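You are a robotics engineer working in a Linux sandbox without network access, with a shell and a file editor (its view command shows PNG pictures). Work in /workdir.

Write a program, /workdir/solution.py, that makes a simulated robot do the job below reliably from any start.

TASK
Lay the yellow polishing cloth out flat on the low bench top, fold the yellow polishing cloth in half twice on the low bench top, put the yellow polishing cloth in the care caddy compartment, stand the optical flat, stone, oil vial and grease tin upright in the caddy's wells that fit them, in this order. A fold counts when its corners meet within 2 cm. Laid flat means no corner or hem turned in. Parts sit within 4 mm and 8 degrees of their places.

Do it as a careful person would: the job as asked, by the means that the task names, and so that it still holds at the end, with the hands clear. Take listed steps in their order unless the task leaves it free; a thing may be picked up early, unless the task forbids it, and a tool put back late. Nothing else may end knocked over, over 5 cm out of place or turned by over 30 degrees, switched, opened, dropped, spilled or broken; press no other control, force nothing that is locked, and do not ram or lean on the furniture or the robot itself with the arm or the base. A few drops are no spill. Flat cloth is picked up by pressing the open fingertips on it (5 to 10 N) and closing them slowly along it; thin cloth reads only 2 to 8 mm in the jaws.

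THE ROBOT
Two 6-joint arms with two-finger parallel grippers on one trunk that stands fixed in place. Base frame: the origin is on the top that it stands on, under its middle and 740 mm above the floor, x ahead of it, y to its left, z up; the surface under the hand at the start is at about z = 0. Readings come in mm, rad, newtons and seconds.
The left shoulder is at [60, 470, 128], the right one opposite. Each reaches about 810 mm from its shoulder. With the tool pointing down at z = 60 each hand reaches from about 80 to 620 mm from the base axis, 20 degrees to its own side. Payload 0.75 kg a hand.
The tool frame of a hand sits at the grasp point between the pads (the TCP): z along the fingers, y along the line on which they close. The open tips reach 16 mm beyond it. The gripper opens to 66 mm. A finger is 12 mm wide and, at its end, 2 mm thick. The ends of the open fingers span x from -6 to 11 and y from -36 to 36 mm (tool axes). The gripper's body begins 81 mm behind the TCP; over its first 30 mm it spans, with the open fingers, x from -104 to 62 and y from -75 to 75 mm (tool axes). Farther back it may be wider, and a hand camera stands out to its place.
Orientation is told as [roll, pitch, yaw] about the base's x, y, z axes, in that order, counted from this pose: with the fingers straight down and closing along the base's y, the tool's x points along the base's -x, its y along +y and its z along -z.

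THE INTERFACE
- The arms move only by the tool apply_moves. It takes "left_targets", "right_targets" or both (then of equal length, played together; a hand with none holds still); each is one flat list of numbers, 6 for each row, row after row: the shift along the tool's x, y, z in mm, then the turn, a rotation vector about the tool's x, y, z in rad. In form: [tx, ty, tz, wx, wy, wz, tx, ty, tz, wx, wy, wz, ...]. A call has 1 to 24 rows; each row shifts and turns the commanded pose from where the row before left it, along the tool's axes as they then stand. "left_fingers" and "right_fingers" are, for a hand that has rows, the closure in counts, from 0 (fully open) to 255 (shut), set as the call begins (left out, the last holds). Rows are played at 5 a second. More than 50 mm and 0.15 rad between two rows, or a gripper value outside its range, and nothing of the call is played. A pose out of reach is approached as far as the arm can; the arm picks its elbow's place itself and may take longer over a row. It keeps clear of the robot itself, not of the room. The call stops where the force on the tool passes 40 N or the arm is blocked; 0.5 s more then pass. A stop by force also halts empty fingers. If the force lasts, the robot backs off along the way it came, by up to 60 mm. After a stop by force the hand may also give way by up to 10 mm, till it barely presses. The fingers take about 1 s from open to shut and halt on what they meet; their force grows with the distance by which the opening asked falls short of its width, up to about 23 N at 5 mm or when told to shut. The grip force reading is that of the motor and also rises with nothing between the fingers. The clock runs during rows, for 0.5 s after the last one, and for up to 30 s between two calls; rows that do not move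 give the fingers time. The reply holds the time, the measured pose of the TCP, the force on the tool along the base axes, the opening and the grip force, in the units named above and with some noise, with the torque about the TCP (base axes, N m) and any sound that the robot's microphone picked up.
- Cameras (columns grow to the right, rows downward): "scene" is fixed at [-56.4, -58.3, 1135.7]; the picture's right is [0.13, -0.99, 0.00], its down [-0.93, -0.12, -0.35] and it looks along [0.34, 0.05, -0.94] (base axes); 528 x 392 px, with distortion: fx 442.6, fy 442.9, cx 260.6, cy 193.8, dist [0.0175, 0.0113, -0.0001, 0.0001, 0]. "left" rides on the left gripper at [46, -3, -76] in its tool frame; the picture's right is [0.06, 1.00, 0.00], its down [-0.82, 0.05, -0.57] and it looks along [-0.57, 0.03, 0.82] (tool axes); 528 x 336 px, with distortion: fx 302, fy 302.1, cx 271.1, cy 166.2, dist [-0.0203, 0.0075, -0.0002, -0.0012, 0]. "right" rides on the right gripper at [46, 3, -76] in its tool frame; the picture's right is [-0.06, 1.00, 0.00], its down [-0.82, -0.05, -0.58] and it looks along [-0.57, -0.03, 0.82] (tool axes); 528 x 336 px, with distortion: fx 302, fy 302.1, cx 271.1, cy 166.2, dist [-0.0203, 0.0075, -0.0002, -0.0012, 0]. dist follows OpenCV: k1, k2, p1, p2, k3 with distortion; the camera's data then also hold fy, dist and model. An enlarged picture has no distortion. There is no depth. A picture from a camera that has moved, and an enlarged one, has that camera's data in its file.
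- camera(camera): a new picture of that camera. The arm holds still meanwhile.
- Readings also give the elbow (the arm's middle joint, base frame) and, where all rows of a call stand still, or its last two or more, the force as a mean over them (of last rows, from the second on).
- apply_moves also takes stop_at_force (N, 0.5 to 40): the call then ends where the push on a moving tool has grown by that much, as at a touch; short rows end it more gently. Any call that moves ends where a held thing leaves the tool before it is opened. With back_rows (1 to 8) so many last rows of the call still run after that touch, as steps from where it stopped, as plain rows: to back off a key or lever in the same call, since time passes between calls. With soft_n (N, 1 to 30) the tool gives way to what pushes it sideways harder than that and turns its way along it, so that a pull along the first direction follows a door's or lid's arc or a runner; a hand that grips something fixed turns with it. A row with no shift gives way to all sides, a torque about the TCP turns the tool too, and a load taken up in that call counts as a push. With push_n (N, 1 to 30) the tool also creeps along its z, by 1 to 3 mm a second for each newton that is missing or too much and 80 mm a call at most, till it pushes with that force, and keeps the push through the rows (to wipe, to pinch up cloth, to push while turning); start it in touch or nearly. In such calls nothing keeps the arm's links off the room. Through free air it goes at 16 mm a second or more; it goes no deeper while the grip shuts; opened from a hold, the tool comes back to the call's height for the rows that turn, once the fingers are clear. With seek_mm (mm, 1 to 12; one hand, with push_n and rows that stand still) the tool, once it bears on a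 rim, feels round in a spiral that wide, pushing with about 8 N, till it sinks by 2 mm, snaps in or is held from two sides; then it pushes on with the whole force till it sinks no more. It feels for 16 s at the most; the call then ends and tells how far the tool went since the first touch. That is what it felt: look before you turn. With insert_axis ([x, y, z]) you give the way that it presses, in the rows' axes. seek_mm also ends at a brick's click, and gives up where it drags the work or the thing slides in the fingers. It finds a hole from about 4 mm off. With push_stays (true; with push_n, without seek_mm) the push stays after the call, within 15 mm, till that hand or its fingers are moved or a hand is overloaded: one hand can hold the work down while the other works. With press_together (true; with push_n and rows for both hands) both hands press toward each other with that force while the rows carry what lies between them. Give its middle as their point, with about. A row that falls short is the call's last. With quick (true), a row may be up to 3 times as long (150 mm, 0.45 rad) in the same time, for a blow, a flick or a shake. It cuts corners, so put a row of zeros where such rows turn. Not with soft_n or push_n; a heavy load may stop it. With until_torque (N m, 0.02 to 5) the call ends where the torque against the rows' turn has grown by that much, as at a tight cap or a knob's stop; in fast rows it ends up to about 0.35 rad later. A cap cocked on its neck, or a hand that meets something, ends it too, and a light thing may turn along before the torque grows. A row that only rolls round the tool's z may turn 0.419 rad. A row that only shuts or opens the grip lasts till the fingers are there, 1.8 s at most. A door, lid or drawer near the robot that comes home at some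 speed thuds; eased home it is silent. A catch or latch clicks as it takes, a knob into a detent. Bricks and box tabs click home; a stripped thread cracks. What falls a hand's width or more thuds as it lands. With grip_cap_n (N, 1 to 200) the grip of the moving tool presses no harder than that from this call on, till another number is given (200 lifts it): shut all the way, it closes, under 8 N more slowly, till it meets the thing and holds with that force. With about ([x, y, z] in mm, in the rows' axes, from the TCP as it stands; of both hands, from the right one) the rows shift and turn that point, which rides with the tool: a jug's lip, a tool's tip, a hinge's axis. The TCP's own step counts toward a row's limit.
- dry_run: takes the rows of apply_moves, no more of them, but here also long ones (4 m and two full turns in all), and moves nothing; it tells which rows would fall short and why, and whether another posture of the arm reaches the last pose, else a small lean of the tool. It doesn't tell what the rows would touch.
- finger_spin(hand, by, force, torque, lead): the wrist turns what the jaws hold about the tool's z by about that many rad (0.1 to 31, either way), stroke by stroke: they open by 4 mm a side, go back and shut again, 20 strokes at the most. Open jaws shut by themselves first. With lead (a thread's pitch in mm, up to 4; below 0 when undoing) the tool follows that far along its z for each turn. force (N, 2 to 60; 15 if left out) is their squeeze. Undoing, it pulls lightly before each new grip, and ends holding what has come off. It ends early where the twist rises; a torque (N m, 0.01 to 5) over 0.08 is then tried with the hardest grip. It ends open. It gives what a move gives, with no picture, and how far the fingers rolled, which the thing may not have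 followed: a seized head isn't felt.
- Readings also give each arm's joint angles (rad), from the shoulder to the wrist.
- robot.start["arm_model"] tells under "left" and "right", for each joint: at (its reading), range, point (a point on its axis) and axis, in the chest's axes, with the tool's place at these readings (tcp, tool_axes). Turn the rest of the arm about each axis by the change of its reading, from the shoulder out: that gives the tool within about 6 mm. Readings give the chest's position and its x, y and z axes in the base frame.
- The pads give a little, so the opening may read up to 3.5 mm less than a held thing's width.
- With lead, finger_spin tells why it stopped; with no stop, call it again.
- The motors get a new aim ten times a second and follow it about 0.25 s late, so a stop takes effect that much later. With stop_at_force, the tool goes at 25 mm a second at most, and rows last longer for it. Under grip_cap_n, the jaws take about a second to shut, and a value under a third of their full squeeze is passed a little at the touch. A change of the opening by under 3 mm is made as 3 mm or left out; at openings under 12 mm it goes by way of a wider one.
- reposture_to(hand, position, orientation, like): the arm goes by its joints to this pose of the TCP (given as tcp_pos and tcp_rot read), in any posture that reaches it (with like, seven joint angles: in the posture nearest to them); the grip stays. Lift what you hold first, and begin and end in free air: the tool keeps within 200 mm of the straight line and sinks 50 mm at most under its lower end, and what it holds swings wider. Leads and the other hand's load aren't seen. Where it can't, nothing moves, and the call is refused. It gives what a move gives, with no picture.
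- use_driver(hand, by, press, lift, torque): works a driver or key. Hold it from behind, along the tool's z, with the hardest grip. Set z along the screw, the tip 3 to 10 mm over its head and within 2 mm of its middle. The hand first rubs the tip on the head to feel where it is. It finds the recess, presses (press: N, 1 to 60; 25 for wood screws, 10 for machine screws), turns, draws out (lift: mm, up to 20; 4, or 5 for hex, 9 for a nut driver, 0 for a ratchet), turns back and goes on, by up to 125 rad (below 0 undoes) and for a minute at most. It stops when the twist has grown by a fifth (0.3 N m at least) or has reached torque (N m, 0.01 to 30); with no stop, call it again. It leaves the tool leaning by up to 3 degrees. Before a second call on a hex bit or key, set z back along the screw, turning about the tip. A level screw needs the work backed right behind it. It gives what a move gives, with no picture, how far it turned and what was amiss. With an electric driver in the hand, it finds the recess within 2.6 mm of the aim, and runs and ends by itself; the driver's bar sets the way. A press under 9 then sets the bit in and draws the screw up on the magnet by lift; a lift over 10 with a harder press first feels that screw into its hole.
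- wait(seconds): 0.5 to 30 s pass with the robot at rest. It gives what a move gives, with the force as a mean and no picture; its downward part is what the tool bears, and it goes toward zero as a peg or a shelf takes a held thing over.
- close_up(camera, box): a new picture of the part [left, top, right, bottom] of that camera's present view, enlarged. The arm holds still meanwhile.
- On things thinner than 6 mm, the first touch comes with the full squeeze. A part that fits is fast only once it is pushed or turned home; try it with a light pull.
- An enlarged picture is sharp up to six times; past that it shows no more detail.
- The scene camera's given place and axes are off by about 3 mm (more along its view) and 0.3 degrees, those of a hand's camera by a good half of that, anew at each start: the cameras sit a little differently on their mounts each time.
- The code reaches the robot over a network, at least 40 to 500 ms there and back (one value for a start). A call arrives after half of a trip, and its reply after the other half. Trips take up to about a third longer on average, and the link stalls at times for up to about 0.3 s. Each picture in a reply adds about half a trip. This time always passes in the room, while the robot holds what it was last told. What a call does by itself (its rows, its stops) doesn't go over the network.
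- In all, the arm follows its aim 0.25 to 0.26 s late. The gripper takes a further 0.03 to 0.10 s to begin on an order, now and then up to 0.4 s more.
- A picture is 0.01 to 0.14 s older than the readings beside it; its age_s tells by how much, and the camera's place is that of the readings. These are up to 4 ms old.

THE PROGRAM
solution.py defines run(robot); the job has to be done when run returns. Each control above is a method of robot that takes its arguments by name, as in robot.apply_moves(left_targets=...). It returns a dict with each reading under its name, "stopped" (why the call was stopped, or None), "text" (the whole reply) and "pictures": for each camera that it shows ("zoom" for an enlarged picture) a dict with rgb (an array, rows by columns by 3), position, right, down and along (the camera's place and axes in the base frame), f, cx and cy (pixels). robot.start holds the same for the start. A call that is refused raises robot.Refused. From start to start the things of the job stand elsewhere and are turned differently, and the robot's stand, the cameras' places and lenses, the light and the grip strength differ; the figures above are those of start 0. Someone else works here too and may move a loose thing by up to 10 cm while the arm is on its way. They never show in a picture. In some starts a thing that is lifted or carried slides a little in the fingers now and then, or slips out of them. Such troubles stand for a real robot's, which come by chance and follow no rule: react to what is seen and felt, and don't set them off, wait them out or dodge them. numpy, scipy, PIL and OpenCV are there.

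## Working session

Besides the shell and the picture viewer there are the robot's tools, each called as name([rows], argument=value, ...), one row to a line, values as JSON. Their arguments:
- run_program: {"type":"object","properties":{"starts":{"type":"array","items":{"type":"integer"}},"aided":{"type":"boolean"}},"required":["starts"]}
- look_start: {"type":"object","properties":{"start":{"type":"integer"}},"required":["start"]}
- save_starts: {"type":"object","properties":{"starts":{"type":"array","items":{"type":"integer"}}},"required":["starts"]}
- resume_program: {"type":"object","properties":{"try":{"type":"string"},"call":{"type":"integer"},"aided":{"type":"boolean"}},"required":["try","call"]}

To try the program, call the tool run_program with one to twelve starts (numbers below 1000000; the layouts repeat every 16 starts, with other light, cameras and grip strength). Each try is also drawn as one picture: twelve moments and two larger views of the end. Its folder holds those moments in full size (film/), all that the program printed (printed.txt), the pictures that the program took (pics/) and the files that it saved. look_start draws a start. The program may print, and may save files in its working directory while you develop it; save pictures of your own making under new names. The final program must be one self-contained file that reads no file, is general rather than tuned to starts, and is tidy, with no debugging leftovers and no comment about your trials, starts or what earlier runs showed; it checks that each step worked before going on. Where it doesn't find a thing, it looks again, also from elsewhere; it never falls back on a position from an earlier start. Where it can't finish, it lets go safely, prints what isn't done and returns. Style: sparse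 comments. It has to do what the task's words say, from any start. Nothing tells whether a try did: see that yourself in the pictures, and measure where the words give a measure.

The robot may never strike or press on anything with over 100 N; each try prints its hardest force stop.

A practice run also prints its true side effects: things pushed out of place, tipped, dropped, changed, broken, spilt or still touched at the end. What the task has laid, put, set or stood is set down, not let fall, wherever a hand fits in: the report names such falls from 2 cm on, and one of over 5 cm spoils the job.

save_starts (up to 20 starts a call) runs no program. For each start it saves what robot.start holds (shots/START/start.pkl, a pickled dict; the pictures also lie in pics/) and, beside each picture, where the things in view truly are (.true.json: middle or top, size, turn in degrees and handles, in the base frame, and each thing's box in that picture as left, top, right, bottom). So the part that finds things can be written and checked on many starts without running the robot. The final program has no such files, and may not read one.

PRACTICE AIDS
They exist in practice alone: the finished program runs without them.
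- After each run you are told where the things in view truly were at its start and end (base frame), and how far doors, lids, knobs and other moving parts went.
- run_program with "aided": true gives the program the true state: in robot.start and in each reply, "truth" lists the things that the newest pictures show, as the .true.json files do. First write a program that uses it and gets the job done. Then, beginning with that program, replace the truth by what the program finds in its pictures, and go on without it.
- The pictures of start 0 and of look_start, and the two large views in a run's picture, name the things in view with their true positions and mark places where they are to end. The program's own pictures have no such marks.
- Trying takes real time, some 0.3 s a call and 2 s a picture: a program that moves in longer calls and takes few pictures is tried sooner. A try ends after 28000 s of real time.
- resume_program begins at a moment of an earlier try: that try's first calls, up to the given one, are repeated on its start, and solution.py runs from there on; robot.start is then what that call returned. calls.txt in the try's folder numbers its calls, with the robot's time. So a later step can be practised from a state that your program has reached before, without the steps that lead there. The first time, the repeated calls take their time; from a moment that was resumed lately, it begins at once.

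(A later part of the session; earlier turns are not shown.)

```bash
cd /workdir; cat src/00_base.py src/10_rig.py
```

```text
import copy
import itertools
import math

import cv2
import numpy as np
from scipy import ndimage, optimize
from scipy.spatial.transform import Rotation

HANDS = ("left", "right")
UP = np.array([0.0, 0.0, 1.0])
DOWN_AXES = np.diag([-1.0, 1.0, -1.0])
FULL_OPEN = 66.0
FINGER_END = np.array([2.5, 0.0, 16.0])


class Failed(Exception):
    pass


def other(hand):
    return HANDS[1 - HANDS.index(hand)]


# ---------------------------------------------------------------- geometry

def vec(*a):
    return np.array(a, float)


def norm(v):
    return float(np.linalg.norm(v))


def unit(v):
    return np.asarray(v, float) / max(norm(v), 1e-9)


def at(p, z):
    return vec(p[0], p[1], z)


def heading(a):
    return vec(math.cos(a), math.sin(a), 0.0)


def bearing(v):
    return math.atan2(v[1], v[0])


def wrap(a, period=2 * math.pi):
    return (a + period / 2) % period - period / 2


def turn(v):
    return cv2.Rodrigues(np.asarray(v, float))[0]


def turn_of(R):
    return Rotation.from_matrix(R).as_rotvec()


def pose(p, R):
    T = np.eye(4)
    T[:3, :3], T[:3, 3] = R, p
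    return T


def inv(T):
    return pose(-T[:3, :3].T @ T[:3, 3], T[:3, :3].T)


def apply(T, P):
    return np.asarray(P, float) @ T[:3, :3].T + T[:3, 3]


def shifted(T, d):
    return pose(T[:3, 3] + d, T[:3, :3])


def pointing_down(yaw=0.0, lean=(0.0, 0.0)):
    """Tool axes turned by yaw, the fingers then leaning toward the level vector lean (rad)."""
    return turn([lean[1], -lean[0], 0.0]) @ turn([0.0, 0.0, yaw]) @ DOWN_AXES


def between(A, B, s):
    w = turn_of(A[:3, :3].T @ B[:3, :3])
    return pose(A[:3, 3] + s * (B[:3, 3] - A[:3, 3]), A[:3, :3] @ turn(s * w))


# ---------------------------------------------------------------- cameras

class View:
    hidden, floor = None, -np.inf

    def __init__(self, pic):
        self.rgb = np.ascontiguousarray(pic["rgb"])
        self.h, self.w = self.rgb.shape[:2]
        self.K = np.array([[pic["f"], 0, pic["cx"]], [0, pic.get("fy", pic["f"]), pic["cy"]], [0, 0, 1.0]])
        if pic.get("dist") is not None:
            self.rgb = cv2.undistort(self.rgb, self.K, np.asarray(pic["dist"], float))
        u, _, v = np.linalg.svd(np.column_stack([pic["right"], pic["down"], pic["along"]]))
        self.T = pose(pic["position"], u @ v)

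    @property
    def eye(self):
        return self.T[:3, 3]

    def scale(self, P):
        """Pixels to the millimetre at this point."""
        return self.K[0, 0] / max((P - self.eye) @ self.T[:3, 2], 30.0)

    def shows(self, uv):
        inside = ((uv > 3) & (uv < [self.w - 4, self.h - 4])).all(1)
        if self.hidden is not None:
            inside[inside] = ~self.hidden[uv[inside, 1].astype(int), uv[inside, 0].astype(int)]
        return inside

    def project(self, P):
        c = (np.asarray(P, float) - self.eye) @ self.T[:3, :3]
        return (c / np.maximum(c[..., 2:], 1e-3) @ self.K.T)[..., :2]

    def rays(self, uv):
        uv = np.asarray(uv, float)
        return np.concatenate([uv, np.ones(uv.shape[:-1] + (1,))], -1) @ np.linalg.inv(self.K).T @ self.T[:3, :3].T

    def on_level(self, uv, z=0.0):
        d = self.rays(uv)
        return self.eye + d * ((z - self.eye[2]) / np.minimum(d[..., 2:], -1e-3))

    def homography(self, z=0.0):
        R = self.T[:3, :3].T
        return self.K @ np.column_stack([R[:, 0], R[:, 1], R @ (z * UP - self.eye)])


class Grid:
    """A top view: rows run along x, columns along y."""

    def __init__(self, lo, hi, cell=1.0):
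        self.lo, self.cell = np.array(lo[:2], float), cell
        self.shape = tuple(int(n) for n in np.ceil((np.array(hi[:2]) - self.lo) / cell))
        self.A = np.array([[0, cell, self.lo[0]], [cell, 0, self.lo[1]], [0, 0, 1.0]])

    def to_world(self, cr):
        return np.asarray(cr, float)[..., ::-1] * self.cell + self.lo

    def to_cell(self, P):
        return ((np.asarray(P, float)[..., :2] - self.lo) / self.cell)[..., ::-1]

    def points(self):
        return self.to_world(np.stack(np.meshgrid(np.arange(self.shape[1]), np.arange(self.shape[0])), -1))

    def warp(self, view, image, z=0.0):
        return cv2.warpPerspective(image, view.homography(z) @ self.A, self.shape[::-1],
                                   flags=cv2.INTER_LINEAR | cv2.WARP_INVERSE_MAP)

    def sample(self, image, P, outside=0.0):
        cr = self.to_cell(P)
        return ndimage.map_coordinates(image, [cr[..., 1], cr[..., 0]], order=1, cval=outside, output=float)

    def fill(self, polygon, image=None):
        image = np.zeros(self.shape, np.uint8) if image is None else image
        return cv2.fillPoly(image, [np.round(self.to_cell(polygon) * 8).astype(np.int32)], 1, shift=3)


def disc(radius):
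    n = 2 * int(round(radius)) + 1
    return cv2.getStructuringElement(cv2.MORPH_ELLIPSE, (n, n))


class Speckles:
    """The bench top's grain as the scene camera sees it; a hand camera finds its place on it."""

    def __init__(self, views, grid):
        self.grid = grid
        self.map, self.known = np.zeros(grid.shape, np.float32), np.zeros(grid.shape, bool)
        for view in views:
            grain, ok = self.grain(view, grid, view.rgb)
            self.map[ok] = grain[ok]
            self.known |= ok

    @staticmethod
    def grain(view, grid, rgb):
        top = grid.warp(view, rgb).astype(np.float32)
        grey = top.mean(2) + 1
        if not (grey > 5).any():
            return np.zeros(grid.shape, np.float32), np.zeros(grid.shape, bool)
        ok = (grey > 0.55 * np.percentile(grey[grey > 5], 85)) & (np.ptp(top, axis=2) < 0.3 * grey)
        d = np.dstack([grid.points() - view.eye[:2], np.full(grid.shape, -view.eye[2])])
        ok &= (d @ view.T[:3, 2] > 10) & ((d * d).sum(2) < 2.2 * view.eye[2] * view.K[0, 0])
        ok = cv2.erode(ok.astype(np.uint8), np.ones((13, 13), np.uint8)) > 0
        level = np.log(grey)
        fine = cv2.GaussianBlur(level, (0, 0), 0.9) - cv2.GaussianBlur(level, (0, 0), 2.5)
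        return np.clip(fine, -0.06, 0.06) * ok, ok

    def matches(self, view, reach, half=18):
        """Rows of (x, y as the view places a patch; x, y where it lies on the map)."""
        c = self.grid.to_cell(view.on_level([view.w / 2, view.h / 4]))[::-1].round().astype(int)
        lo, hi = np.maximum(c - 260, 0), np.minimum(c + 260, self.grid.shape)
        if (hi - lo).min() < 2 * (half + reach) + 2:
            return np.zeros((0, 4))
        part = np.s_[lo[0]:hi[0], lo[1]:hi[1]]
        grid = Grid(self.grid.lo + lo, self.grid.lo + hi - 0.5)
        grain, ok = self.grain(view, grid, cv2.GaussianBlur(view.rgb, (0, 0), 0.8))
        ground, span = self.map[part], half + reach
        cover = cv2.blur((ok & self.known[part]).astype(np.float32), (2 * half, 2 * half))
        found = []
        for r, c in np.argwhere(cover[span:-span:12, span:-span:12] > 0.6) * 12 + span:
            s = cv2.matchTemplate(ground[r - span:r + span, c - span:c + span],
                                  grain[r - half:r + half, c - half:c + half], cv2.TM_CCOEFF_NORMED)
            _, best, _, (j, i) = cv2.minMaxLoc(s)
            if best > 0.45 and 0 < i < 2 * reach and 0 < j < 2 * reach:
                peak = lambda a, b: 0.5 * (a - b) / (a - 2 * best + b - 1e-9)
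                move = vec(j - reach + peak(s[i, j - 1], s[i, j + 1]), i - reach + peak(s[i - 1, j], s[i + 1, j]))
                found.append([*grid.to_world([c, r]), *grid.to_world(move + [c, r])])
        return np.array(found).reshape(-1, 4)


# ---------------------------------------------------------------- arms

class Arm:
    """Kinematics, and a fitted model of where the hand truly is when it reads a pose."""
    JOINTS = [0, 1, 3, 4, 5, 6]
    SPREAD = np.r_[0.01, 0.01, 0.01, 0.04, 0.04, 0.04, [3.0] * 3, [0.005] * 3, [1.5] * 3, [0.004] * 3]

    def __init__(self, model, chest):
        pick = lambda key: np.array([model[key][j] for j in self.JOINTS], float)
        q, points = pick("at"), pick("point") + chest
        self.limits, self.side, self.shoulder = pick("range"), pick("axis")[0][2], points[1]
        upper = points[2] - self.shoulder
        self.upper, self.fore = norm(upper), norm(points[4] - points[2])
        self.hand = norm(model["tcp"] + chest - points[4])
        self.crook = math.atan2(upper @ heading(self.side * q[0]), upper[2]) - q[1]
        self.fit, self.doubt = np.zeros(len(self.SPREAD)), np.eye(len(self.SPREAD))

    def inverse(self, T):
        """Joint angles (elbow up, wrist bent down), and their axes and places."""
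        wrist = T[:3, 3] - self.hand * T[:3, 2]
        w = wrist - self.shoulder
        d = np.clip(norm(w), 60.0, self.upper + self.fore - 0.01)
        swing = bearing(w)
        lift = math.atan2(math.hypot(w[0], w[1]), w[2])
        lift -= math.acos((self.upper ** 2 + d * d - self.fore ** 2) / (2 * self.upper * d))
        bend = math.pi - math.acos((self.upper ** 2 + self.fore ** 2 - d * d) / (2 * self.upper * self.fore))
        F = turn([0, 0, swing]) @ turn([0, lift + bend, 0])
        M = F.T @ T[:3, :3]
        roll, twist = math.atan2(M[1, 2], M[0, 2]), math.atan2(M[2, 1], -M[2, 0])
        pitch = math.acos(max(-1.0, min(1.0, M[2, 2])))
        q = vec(self.side * swing, lift - self.crook, bend + self.crook, self.side * roll, pitch, self.side * twist)
        axes = np.array([UP, F[:, 1], F[:, 1], F[:, 2], F @ heading(roll + math.pi / 2), T[:3, 2]])
        return q, axes, np.array([self.shoulder, self.shoulder, wrist - self.fore * F[:, 2], wrist, wrist, wrist])

    def margin(self, T):
        """How far (rad) a pose is from joint ends, a stretched elbow, a straight wrist and the trunk."""
        q = self.inverse(T)[0]
        ends = min(np.min(q - self.limits[:, 0]), np.min(self.limits[:, 1] - q))
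        inward = -np.sign(self.shoulder[1]) * self.side * q[0]
        return float(min(ends - 0.05, q[2] - self.crook - 0.35, q[4] - 0.2, 2.0 - abs(q[3]), 3 * (1.15 + inward), 3 * (1.28 - inward)))

    def sensitivity(self, T):
        _, axes, points = self.inverse(T)
        p, R, E, O = T[:3, 3], T[:3, :3], np.eye(3), np.zeros((3, 3))
        return np.block([[np.cross(axes, p - points).T, E, np.cross(E, p).T, R, O], [axes.T, O, E, O, R]]) * self.SPREAD

    def true(self, T, sign=1.0):
        e = sign * self.sensitivity(T) @ self.fit
        return pose(T[:3, 3] + e[:3], turn(e[3:]) @ T[:3, :3])

    def read(self, T):
        guess = self.true(T, -1.0)
        return guess @ inv(self.true(guess)) @ T

    def learn(self, T, error, spread):
        J = self.sensitivity(T)
        S = J @ self.doubt @ J.T + spread + np.diag([0.5 ** 2] * 3 + [0.002 ** 2] * 3)
        miss = error - J @ self.fit
        if miss @ np.linalg.solve(S, miss) > 60:
            return False
        gain = self.doubt @ J.T @ np.linalg.inv(S)
        self.fit, self.doubt = self.fit + gain @ miss, self.doubt - gain @ J @ self.doubt
        return True

    def uncertainty(self, T):
        J = self.sensitivity(T)[:3]
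        return math.sqrt(np.trace(J @ self.doubt @ J.T))


# ---------------------------------------------------------------- motion and looking

FELL_SHORT = "fell short"


class Rig:
    def __init__(self, robot):
        self.robot = robot
        self.state = dict(robot.start)
        chest = np.array(self.state["chest position"], float)
        self.arm = {h: Arm(robot.start["arm_model"][h], chest) for h in HANDS}
        self.white, self.scene_scale = None, 1.0
        self.scene = self.picture("scene")
        self.speckles = None
        self.mount_error = {h: np.zeros(3) for h in HANDS}

    def call(self, name, **args):
        try:
            reply = getattr(self.robot, name)(**args)
        except self.robot.Refused as refusal:
            raise Failed("the robot refused a call: %s" % refusal) from None
        self.state.update({k: v for k, v in reply.items() if k != "pictures"})
        return reply

    def reading(self, hand):
        R = Rotation.from_euler("xyz", self.state[hand + "_tcp_rot"]).as_matrix() @ DOWN_AXES
        return pose(self.state[hand + "_tcp_pos"], R)

    def where(self, hand):
        return self.arm[hand].true(self.reading(hand))

    def width(self, hand):
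        return self.state[hand + "_grip_width"]

    def force(self, hand):
        return np.array(self.state[hand + "_wrist_force"], float)

    def picture(self, camera):
        view = View(self.call("camera", camera=camera)["pictures"][camera])
        view.white = self.white if camera == "scene" and self.white is not None else white_of(view)
        view.T[2, 3] /= self.scene_scale if camera == "scene" else 1.0
        return view

    def close_up(self, box):
        view = View(self.call("close_up", camera="scene", box=[int(round(b)) for b in box])["pictures"]["zoom"])
        view.white = self.scene.white
        view.T[2, 3] /= self.scene_scale
        return view

    def zoom(self, points):
        """A close-up of the scene camera that holds these points."""
        uv = self.scene.project(points)
        size = vec(self.scene.w, self.scene.h)
        half = size / 2 * np.clip((np.ptp(uv, axis=0) / size).max() + 0.01, 1 / 6, 1.0)
        mid = np.clip((uv.min(0) + uv.max(0)) / 2, half, size - half)
        return self.close_up([*(mid - half), *(mid + half)])

    def tiles(self, lo, hi, span=330.0):
        """Close-ups that cover this part of the bench, each about span mm wide."""
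        size = vec(self.scene.w, self.scene.h)
        uv = self.scene.project(np.dstack([Grid(lo, np.add(hi, 20), 20).points()] * 2)[..., :3] * [1, 1, 0]).reshape(-1, 2)
        uv = uv[((uv > 0) & (uv < size)).all(1)]
        mid = at(np.add(lo, hi) / 2, 0)
        box = size * np.clip(span * self.scene.K[0, 0] / norm(mid - self.scene.eye) / size[0], 1 / 6, 1.0)
        counts = np.maximum(1, np.ceil((np.ptp(uv, axis=0) - 0.1 * box) / (0.9 * box))).astype(int)
        slack = np.minimum(np.ptp(uv, axis=0) - box, 0) / 2
        starts = [np.linspace(uv[:, k].min() + slack[k], uv[:, k].max() - box[k] - slack[k], counts[k]) for k in (0, 1)]
        views = []
        for corner in ((u, v) for v in starts[1] for u in starts[0]):
            corner = np.clip(corner, 0, size - box)
            if ((uv > corner + 0.08 * box) & (uv < corner + 0.92 * box)).all(1).any():
                views.append(self.close_up([*corner, *(corner + box)]))
        return views

    def sight_fingers(self, hand):
        """Finds how the hand's camera truly sits, from where it sees the fingers' edges."""
        view = self.picture(hand)
        view.T = inv(self.reading(hand)) @ view.T
        P, D, half = [], [], self.width(hand) / 2 + 0.65
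        for s in (-1, 1):
            rim = np.array([[14.1, half + 14.1, -14], [7.8, half + 2.1, 16], [7.8, half, 16],
                            [-2.1, half, 16], [-9.6, half + 1.2, -14]]) * [1, s, 1]
            for a, b in (rim[0:2], rim[2:4], rim[3:5]):
                marks = np.linspace(0.12, 0.88, 12)
                P += [a + (b - a) * t for t in marks]
                D += [s * unit(b - a)] * len(marks)
        P, D = np.array(P), np.array(D)
        x, share = fit_edges([view], lambda x, _: (P + x, D, np.tile(np.eye(3), (len(P), 1, 1))),
                             [0, 0, 0], [2, 2, 2], (5, 3, 1.5, 1), darker=True)
        if share > 0.7:
            self.mount_error[hand] = x
        return share > 0.7

    def look(self, hand, learn=True):
        """A picture of the hand's camera, placed where it truly is."""
        view = self.picture(hand)
        T, arm = self.reading(hand), self.arm[hand]
        view.mount = shifted(inv(T) @ view.T, -self.mount_error[hand])
        view.T = view.mount
        view.hidden = fingers_in(view, self.width(hand))
        view.T = arm.true(T) @ view.mount
        view.fixed = bool(learn) and self.speckles is not None and self.locate(view, T, arm)
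        view.T = arm.true(T) @ view.mount
        return view

    def locate(self, view, T, arm):
        x = arm.sensitivity(T) @ arm.fit
        for reach in (32, 8, 3) if arm.uncertainty(T) > 2.5 else (10, 3):
            m = self.speckles.matches(view, reach)
            if len(m) >= 12 and reach > 8:
                agree = cv2.estimateAffine2D(m[:, :2].copy(), m[:, 2:].copy(), ransacReprojThreshold=2.0)[1]
                m = m[agree.ravel() > 0]
            if len(m) < 12:
                return False
            uv = view.project(np.c_[m[:, :2], np.zeros(len(m))])

            def misses(x):
                view.T = pose(T[:3, 3] + x[:3], turn(x[3:]) @ T[:3, :3]) @ view.mount
                return np.r_[((view.on_level(uv)[:, :2] - m[:, 2:]) / 0.4).ravel(), x[:3] / 15, x[3:] / 0.1]

            fit = optimize.least_squares(misses, x, loss="soft_l1", x_scale=[1, 1, 1, 0.01, 0.01, 0.01])
            x = fit.x
            misses(x)
        return len(m) >= 25 and arm.learn(T, x, 2 * np.linalg.inv(fit.jac.T @ fit.jac))

    def play(self, paths, fingers=None, **options):
        """Plays equally long lists of poses, one row each; returns why it stopped, if it did."""
        rows = {}
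        for hand, path in paths.items():
            last, rows[hand] = self.reading(hand), []
            for T in path:
                if T is not None and self.arm[hand].margin(T) < -0.15:
                    raise Failed("the %s hand cannot reach %s" % (hand, T[:3, 3].round()))
                T = last if T is None else self.arm[hand].read(T)
                D = inv(last) @ T
                rows[hand].append([*D[:3, 3], *turn_of(D[:3, :3])])
                last = T
        for i in range(0, len(next(iter(rows.values()))), 24):
            args = {h + "_targets": [round(float(x), 5) for r in rows[h][i:i + 24] for x in r] for h in rows}
            for hand, opening in (fingers or {}).items():
                args[hand + "_fingers"] = int(np.clip(round(255 * (1 - opening / FULL_OPEN)), 0, 255))
            stopped = self.call("apply_moves", **args, **options)["stopped"]
            if stopped:
                return stopped
            for hand, path in paths.items():
                T = path[min(i + 23, len(path) - 1)]
                if T is not None and not options and norm(T[:3, 3] - self.where(hand)[:3, 3]) > 35:
                    return FELL_SHORT
        return None

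    def follow(self, ways, step=40.0, twist=0.13, fingers=None, **options):
        """Moves through way points (equally many for each hand) at up to step mm a row."""
        last = {h: self.where(h) for h in ways}
        paths = {h: [] for h in ways}
        for goals in zip(*ways.values()):
            goals = dict(zip(ways, goals))
            gaps = [inv(last[h]) @ goals[h] for h in ways]
            n = max(1, *(math.ceil(max(norm(D[:3, 3]) / step, norm(turn_of(D[:3, :3])) / twist)) for D in gaps))
            for h in ways:
                paths[h] += [between(last[h], goals[h], (i + 1) / n) for i in range(n)]
            last = goals
        return self.play(paths, fingers, **options)

    def lower(self, goals, heights, up=UP, **options):
        """Comes down on the goals in stages, aiming anew each time, as the joints lag."""
        for z in heights:
            stopped = self.follow({h: [shifted(T, z * up)] for h, T in goals.items()}, 13.0, **options)
            if stopped:
                return stopped
        return None

    def grip(self, openings, rows=5, **options):
        return self.play({h: [None] * rows for h in openings}, openings, **options)

    def press(self, paths, force, fingers=None):
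        """Plays rows while the fingertips bear straight down on the bench; leaning hands take turns."""
        if all(self.where(h)[2, 2] < -0.99 for h in paths):
            return self.play(paths, fingers, push_n=force)
        for h, path in paths.items():
            self.play({h: path}, fingers and {h: fingers[h]}, push_n=force, insert_axis=(-self.where(h)[2, :3]).tolist())

    def swing(self, hand, A, B, count=12):
        """Way points from A to B that turn about the shoulder and keep the wrist within its range."""
        arm = self.arm[hand]
        c = at(arm.shoulder, 0)
        spin = lambda angle: pose(c - turn([0, 0, angle]) @ c, turn([0, 0, angle]))
        ends = []
        for T in (A, B):
            angle = bearing(T[:3, 3] - arm.hand * T[:3, 2] - c)
            roll = arm.side * arm.inverse(T)[0][5]
            ends.append((angle, roll, spin(-angle) @ T @ pose(0, turn([0, 0, -roll]))))
        (a, r, A0), (b, s, B0) = ends
        return [spin(a + (b - a) * t) @ between(A0, B0, t) @ pose(0, turn([0, 0, r + (s - r) * t]))
                for t in np.linspace(0, 1, count + 1)[1:]]

    def within_reach(self, hand, T):
        """The pose, drawn toward the shoulder if it lies too far out, and forward if too near the trunk."""
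        arm = self.arm[hand]
        forward = heading(np.sign(arm.shoulder[1]) * (math.pi / 2 - 1.29))
        T = shifted(T, forward * max(0.0, (arm.shoulder + arm.hand * T[:3, 2] - T[:3, 3]) @ forward))
        w = T[:3, 3] - arm.hand * T[:3, 2] - arm.shoulder
        most = (arm.upper + arm.fore) * math.cos(0.19)
        if norm(w) <= most:
            return T
        flat = math.hypot(w[0], w[1])
        return shifted(T, at(w, 0) * (math.sqrt(max(most ** 2 - w[2] ** 2, 1.0)) / flat - 1))

    def eased(self, hand, T):
        """The pose brought within reach, and leaning no more than the wrist allows there."""
        lean = np.cross(T[:3, 2], -UP)
        options = [self.within_reach(hand, pose(T[:3, 3], turn(s * lean) @ T[:3, :3])) for s in np.linspace(0, 1, 6)]
        return next((B for B in options if self.arm[hand].margin(B) > 0), options[0])

    def route(self, goals, height):
        """Way points up to the height, across, and down to the goals; two hands keep a gap while they turn."""
        ends = [{h: self.where(h) for h in HANDS}, {**{h: self.where(h) for h in HANDS}, **goals}]
        ways = {}
        for hand, B in goals.items():
            high = []
            for end in ends:
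                gap = at(end[hand][:3, 3] - end[other(hand)][:3, 3], 0)
                aside = unit(gap) * np.clip((300 - norm(gap)) / 2, 0, 70) * (len(goals) > 1)
                high.append(shifted(end[hand], aside + UP * max(0.0, height - end[hand][2, 3])))
            A = ends[0][hand]
            far = norm((B - A)[:2, 3]) + 300 * norm(turn_of(A[:3, :3].T @ B[:3, :3])) > 15
            way = [shifted(A, UP * (high[0] - A)[2, 3]), high[0]] + self.swing(hand, *high, count=6) if far else [A] * 8
            way.append(shifted(B, UP * (way[-1] - B)[2, 3] * far))
            ways[hand] = [self.eased(hand, T) if far else T for T in way] + [B]
        return ways

    def detour(self, hand, way):
        """Goes by the joints to the end of a way that the wrist cannot follow."""
        arm = self.arm[hand]
        try:
            self.follow({hand: way[:1]})
        except Failed:
            pass
        T = arm.read(way[-2] if arm.margin(way[-2]) > 0 else way[-1])
        return self.call("reposture_to", hand=hand, position=T[:3, 3].tolist(), like=np.insert(arm.inverse(T)[0], 2, 0).tolist(),
                         orientation=Rotation.from_matrix(T[:3, :3] @ DOWN_AXES).as_euler("xyz").tolist())["stopped"]

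    def travel(self, goals, height=150.0, step=44.0, fingers=None):
        for _ in range(3):
            ways = self.route(goals, height)
            try:
                stopped = (self.follow({h: way[:-2] for h, way in ways.items()}, step, fingers=fingers)
                           or self.follow({h: way[-2:] for h, way in ways.items()}, step))
            except Failed as e:
                log("detour", e)
                stopped = any([self.detour(h, way) for h, way in ways.items()]) or self.follow(
                    {h: way[-1:] for h, way in ways.items()}, step, fingers=fingers)
            if not stopped and all(norm(B[:3, 3] - self.where(h)[:3, 3]) < 25 for h, B in goals.items()):
                return
            log("travel", stopped, {h: (B[:3, 3], self.where(h)[:3, 3]) for h, B in goals.items()})
            height += 30
        raise Failed("a hand did not get to its place")

    def park(self, *hands):
        goals = {}
        for hand in hands or HANDS:
            arm = self.arm[hand]
            out = -1.05 * arm.side
            goals[hand] = pose(at(arm.shoulder + 290 * heading(out), 250), pointing_down(out))
        goals = {h: T for h, T in goals.items() if norm(T[:3, 3] - self.where(h)[:3, 3]) > 30}
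        if goals:
            self.travel(goals, 200.0)


def fingers_in(view, opening):
    """Where the fingers hide the view of a hand's camera, which is placed in the tool's frame."""
    hidden = np.zeros((view.h, view.w), np.uint8)
    for s in (-1, 1):
        finger = [[x + np.sign(x) * 0.24 * d, s * (opening / 2 + t * (2.5 + 0.42 * d)), FINGER_END[2] - d]
                  for d in (0, 68) for x in (-2.5, 8.0) for t in (0, 1)]
        cv2.fillConvexPoly(hidden, cv2.convexHull(view.project(finger).round().astype(np.int32)), 1)
    return cv2.dilate(hidden, disc(4)) > 0


def tip_pose(tip, R):
    return pose(tip - R @ FINGER_END, R)


def tip_of(T):
    return apply(T, FINGER_END)


def leaning(yaw, lean):
    """Tool axes whose closing line stays level while the fingers lean toward the yaw."""
    return pointing_down(yaw, heading(yaw)[:2] * lean)


def stretch_to(arm, tip, R, most=575.0):
    """The pose with its fingertips at tip, leaning as far as the arm's reach demands."""
    forward = heading(np.sign(arm.shoulder[1]) * (math.pi / 2 - 1.23))
    for _ in range(70):
        T = tip_pose(tip, R)
        w = T[:3, 3] - arm.hand * T[:3, 2] - arm.shoulder
        if w @ forward < 0:
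            way = -forward
        elif norm(w) > most or (w[2] > 250 and arm.inverse(T)[0][4] > 2.0):
            way = unit(at(w, 0))
        else:
            break
        R = turn(np.cross(way, UP) * 0.025) @ R
    return T
```

```bash
cd /workdir; cat src/30_job.py
```

```text
# ---------------------------------------------------------------- the bench and the caddy

MAP = Grid((-80, -800), (720, 640), 2.0)
BODY = np.array([[x, y, z] for x in np.linspace(-104, 62, 7) for y in np.linspace(-75, 75, 7) for z in (-81, -111)])

SURVEY = {"left": [(400, 170, -0.2, (0, 0)), (260, 60, -1.6, (0.1, -0.3)), (200, 120, -0.4, (-0.2, 0.1)),
                   (420, 150, -2.2, (0, 0)), (330, 230, -1.0, (0, 0)), (300, 40, 0.5, (0, -0.2))],
          "right": [(190, -110, 1.6, (0, 0)), (270, 50, 0.3, (0.1, 0.4)), (290, -30, 2.2, (0.3, 0.1)),
                    (400, -90, 1.2, (0, 0)), (300, -380, -0.4, (0, 0)), (330, 0, 1.0, (0.2, 0.3))]}


def hand_points(T, opening):
    """Points on the fingers and the gripper's body."""
    depth = np.array([0, 8, 16, 28, 45, 70.0])
    fingers = [[x + 0.12 * d * np.sign(x), s * (opening / 2 + t * (2 + 0.42 * d)), FINGER_END[2] - d]
               for d in depth for x in (-6, 11) for s in (-1, 1) for t in (0, 1)]
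    return apply(T, fingers), apply(T, BODY)


def gap_over(heights, P, most=21.0):
    """About how far these points stay from the things on a height map."""
    for gap in np.arange(0.0, most, 3.0):
        cells = MAP.to_cell(P[:, None, :2] + circle((0, 0), gap, 8)).round().astype(int)
        tops = heights[cells[..., 1].clip(0, MAP.shape[0] - 1), cells[..., 0].clip(0, MAP.shape[1] - 1)]
        if ((tops > 0) & (tops + gap > P[:, 2:])).any():
            return gap - 1.5
    return most


def clearance(heights, T, opening):
    fingers, body = hand_points(T, opening)
    return min(gap_over(heights, np.vstack([fingers, body])), body[:, 2].min())


def hands_apart(A, B):
    """The gap between the bodies of two grippers."""
    gaps = []
    for D in (inv(A) @ B, inv(B) @ A):
        P = apply(D, BODY)
        gaps.append(np.linalg.norm(P - np.clip(P, (-104, -75, -200), (62, 75, -81)), axis=1).min())
    return min(gaps)


def ease(arm, poses):
    """How comfortably the arm takes all these poses; below 0 it may not."""
    margin = min(arm.margin(T) for T in poses)
    return min(margin, 0.05 + 0.2 * margin, 0.11)


class Bench:
    def __init__(self, rig):
        self.rig = rig
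        self.caddy, self.home, self.board, self.parts, self.filled = None, None, None, {}, []

    def well(self, name, yaw=0.0):
        return self.caddy @ flat_pose(*WELLS[name][0], yaw, CADDY_FLOOR + HALF[name][2])

    def tray(self):
        return apply(self.caddy, level(rectangle(TRAY_MID, TRAY_HALF)))

    def overview(self):
        self.rig.park()
        self.rig.scene = self.rig.picture("scene")
        return self.rig.scene

    def calibrate(self):
        """Scales the scene camera by the caddy, maps the bench's grain, and learns from it how each arm's readings err."""
        rig = self.rig
        rig.white = self.overview().white
        rig.scene_scale *= self.see_caddy()[1] + 0.001
        self.overview()
        rig.speckles = Speckles(rig.tiles((60, -470), (620, 540)), Grid((0, -560), (680, 600)))
        for hand in HANDS:
            sighted, fixes = False, 0
            for x, y, yaw, lean in SURVEY[hand]:
                rig.travel({hand: pose(vec(x, y, 130), pointing_down(yaw, lean))}, fingers={hand: FULL_OPEN})
                sighted = sighted or rig.sight_fingers(hand)
                fixes += rig.look(hand).fixed
                log(hand, sighted, fixes, rig.mount_error[hand])
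                if fixes >= 3 and sighted:
                    break
            if not fixes:
                raise Failed("the %s hand's camera finds no bearings on the bench" % hand)
            rig.park(hand)

    def see_caddy(self):
        """The caddy's pose, and how large it seems."""
        for expected in (self.caddy, None, None):
            guess = guess_caddy(self.overview(), expected)
            if guess is not None:
                view = self.rig.zoom(apply(guess, level(rectangle((0, 0), CADDY_HALF + 15), CADDY_TOP)))
                T, share, scale = fit_caddy([view], guess, self.filled, stretch=0.01)
                log("caddy", T[:2, 3], round(math.degrees(yaw_of(T)), 1), round(share, 2), round(scale, 4))
                if share > 0.27:
                    return T, scale
        raise Failed("the caddy is not to be seen")

    def find_caddy(self, touched=False):
        """Finds the caddy. If someone else has moved it, the place where it belongs moves with it."""
        T = self.see_caddy()[0]
        if self.home is None:
            self.home = T
        elif not touched and norm((T - self.caddy)[:3, 3]) > 25:
            self.home = flat_pose(*(self.home + T - self.caddy)[:2, 3], yaw_of(self.home) + yaw_of(T) - yaw_of(self.caddy))
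            log("  home moved", self.home[:2, 3])
        self.caddy = T
        self.parts.update({name: self.well(name) for name in self.filled})
        return T

    def heights(self, *without):
        """A map of how high things stand on the bench."""
        things = [(circle((0, 0), 55), 900.0)]
        for arm in self.rig.arm.values():
            things += [(circle(arm.shoulder[:2], 122), 20.0), (circle(arm.shoulder[:2], 80), 190.0)]
        for T, half, top in ((self.board, BOARD_HALF[:2], 2 * BOARD_HALF[2]), (self.caddy, CADDY_HALF, CADDY_TOP)):
            if T is not None and not (T is self.caddy and "caddy" in without):
                things.append((apply(T, level(rectangle((0, 0), half))), top))
        for name, T in self.parts.items():
            if name not in without:
                P = apply(T, hull_of(name))
                things.append((cv2.convexHull(P[:, :2].astype(np.float32))[:, 0], P[:, 2].max()))
        heights = np.max([MAP.fill(polygon) * np.float32(top) for polygon, top in things], axis=0)
        return heights * (1 - MAP.fill(self.tray())) if "tray" in without else heights

    def room(self, *without):
        """A map of how far each place is from things, and from the end of the work area."""
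        P = MAP.points()
        free = (self.heights(*without) == 0) & (P[..., 0] < 590) & (P[..., 1] < 530)
        return cv2.distanceTransform(free.astype(np.uint8), cv2.DIST_L2, 5) * MAP.cell

    def floors(self, P):
        """The heights at which a part near this place may rest."""
        near = lambda T, half: T is not None and (abs(apply(inv(T), P)[:2]) < half + 25).all()
        if near(self.caddy, CADDY_HALF):
            return CADDY_FLOOR, CADDY_TOP, 0.0
        return (0.0, 2 * BOARD_HALF[2]) if self.board is None or near(self.board, BOARD_HALF[:2]) else (0.0,)

    def sill(self, P):
        """The height below which a part at this place is hidden in a well."""
        return CADDY_TOP + 2 if any(norm((self.well(name)[:3, 3] - P)[:2]) < 20 for name in WELLS) else -np.inf

    def spots(self, name, views):
        """Places where the pictures seem to show a part, each with the picture that shows it best."""
        P = BENCH.points()
        allowed = (P[..., 0] < 680) & (P[..., 1] < 600) & (np.linalg.norm(P, axis=2) > 70)
        for arm in self.rig.arm.values():
            allowed &= np.linalg.norm(P - arm.shoulder[:2], axis=2) > 120
        for spot, view in spots_of(name, views, allowed):
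            view = copy.copy(view)
            view.floor = self.sill(spot)
            T, quality = fit_part(name, [view], spot, self.floors(spot))
            log("  spot", name, T[:3, 3], round(quality, 2))
            if quality > 0.45:
                yield spot, view, T, quality

    def survey(self):
        """Finds the caddy, the board and the parts about it."""
        self.find_caddy()
        guess = guess_board(self.rig.scene)
        mid = vec(260, 340) if guess is None else guess[:2, 3]
        views = self.rig.tiles(mid - (160, 220), mid + (160, 200))
        self.board = None if guess is None else fit_board(views, guess)[0]
        for name in PARTS:
            for _, _, T, quality in self.spots(name, views):
                if quality > 0.55:
                    self.parts[name] = T
                    break

    def hitches(self):
        """Stretches of wall that the fingers can grip, as (middle, outward bearing, thickness) in the caddy's frame."""
        wall = CADDY_HALF[0] - TRAY_HALF
        for s in np.arange(-84.0, 85.0, 12.0):
            yield vec(s, wall / 2 - CADDY_HALF[1]), -math.pi / 2, wall
            for side in (-1, 1):
                yield vec(side * (CADDY_HALF[0] - wall / 2), TRAY_MID[1] + s), math.pi / 2 * (1 - side), wall
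        for mid, size in WELLS.values():
            rim = mid[1] + np.max(size)
            yield vec(mid[0], (rim + CADDY_HALF[1]) / 2), math.pi / 2, CADDY_HALF[1] - rim

    def plan_tow(self, start, goal):
        way, heights, best = unit(goal[:2, 3] - start[:2, 3]), self.heights("caddy"), (-np.inf,)
        for mid, outward, wall in self.hitches():
            pull = unit(start[:2, :2] @ mid) @ way
            if abs(pull) < 0.9:
                continue
            for hand, side, lean in ((h, s, k) for h in HANDS for s in (-1, 1) for k in np.arange(-0.6, 0.61, 0.15)):
                grip = tip_pose(at(mid, CADDY_TOP - 10), leaning(outward + side * math.pi / 2, lean))
                poses = [start @ grip, shifted(start @ grip, 50 * UP), goal @ grip, shifted(goal @ grip, 50 * UP)]
                comfort = ease(self.rig.arm[hand], poses)
                score = 5 * comfort - math.acos(abs(pull)) + 0.3 * (pull > 0) - 0.2 * abs(lean)
                if comfort > 0 and score > best[0] and clearance(heights, start @ grip, wall + 16) > 4:
                    best = (score, hand, grip, wall)
        return best[1:]

    def slide_caddy(self, place, within=12.0):
        """Tows the caddy by its wall to the pose that place() gives."""
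        rig = self.rig
        self.find_caddy()
        for _ in range(6):
            start, goal = self.caddy, place()
            if norm(goal[:2, 3] - start[:2, 3]) < within:
                return
            for share in (1.0, 0.75, 0.5, 0.25):
                end = between(start, goal, share)
                plan = self.plan_tow(start, end)
                if plan:
                    break
            else:
                break
            hand, grip, wall = plan
            opening = wall + 16
            rig.travel({hand: shifted(start @ grip, 55 * UP)}, fingers={hand: FULL_OPEN})
            view = rig.look(hand)
            seen, share, _ = fit_caddy([view], start, self.filled, (5, 3, 2))
            log("tow", hand, grip[:3, 3], seen[:2, 3] - start[:2, 3], share)
            touched = share > 0.3 and norm(seen[:2, 3] - start[:2, 3]) < 8
            if touched:
                T = start @ grip
                rig.lower({hand: T}, (30, 17, 0), fingers={hand: opening})
                rig.grip({hand: 0}, 3)
                log("  grip", rig.width(hand), wall, rig.where(hand)[:3, 3] - T[:3, 3])
                if abs(rig.width(hand) - wall) < 5:
                    stop = rig.follow({hand: [end @ grip]}, 16)
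                    log("  towed", stop, rig.where(hand)[:3, 3] - (end @ grip)[:3, 3], rig.force(hand), rig.width(hand))
                    rig.follow({hand: [end @ grip]}, 16)
                    self.caddy = end
                rig.grip({hand: opening}, 3)
                rig.follow({hand: [shifted(rig.where(hand), 50 * UP)]}, 20)
            self.find_caddy(touched)
        if norm(place()[:2, 3] - self.caddy[:2, 3]) > 3 * within:
            raise Failed("the caddy could not be slid")

    def out_of_view(self, P):
        """How far to the left these points must move for the scene camera to see them all."""
        scene = self.rig.scene
        return next((y for y in range(0, 600, 5) if scene.shows(scene.project(P + (0, y, 0))).all()), 0)

    def bring_into_view(self):
        """Tows the caddy to the left if its hollows are not all in the scene camera's picture; returns whether it had to."""
        def missing():
            tops = [apply(self.well(name), hull_of(name)) for name in WELLS]
            return self.out_of_view(np.vstack([self.tray() + CADDY_TOP * UP, *tops]))

        if not missing():
            return False
        self.slide_caddy(lambda: shifted(self.caddy, (0, missing() and missing() + 20, 0)))
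        return True
```

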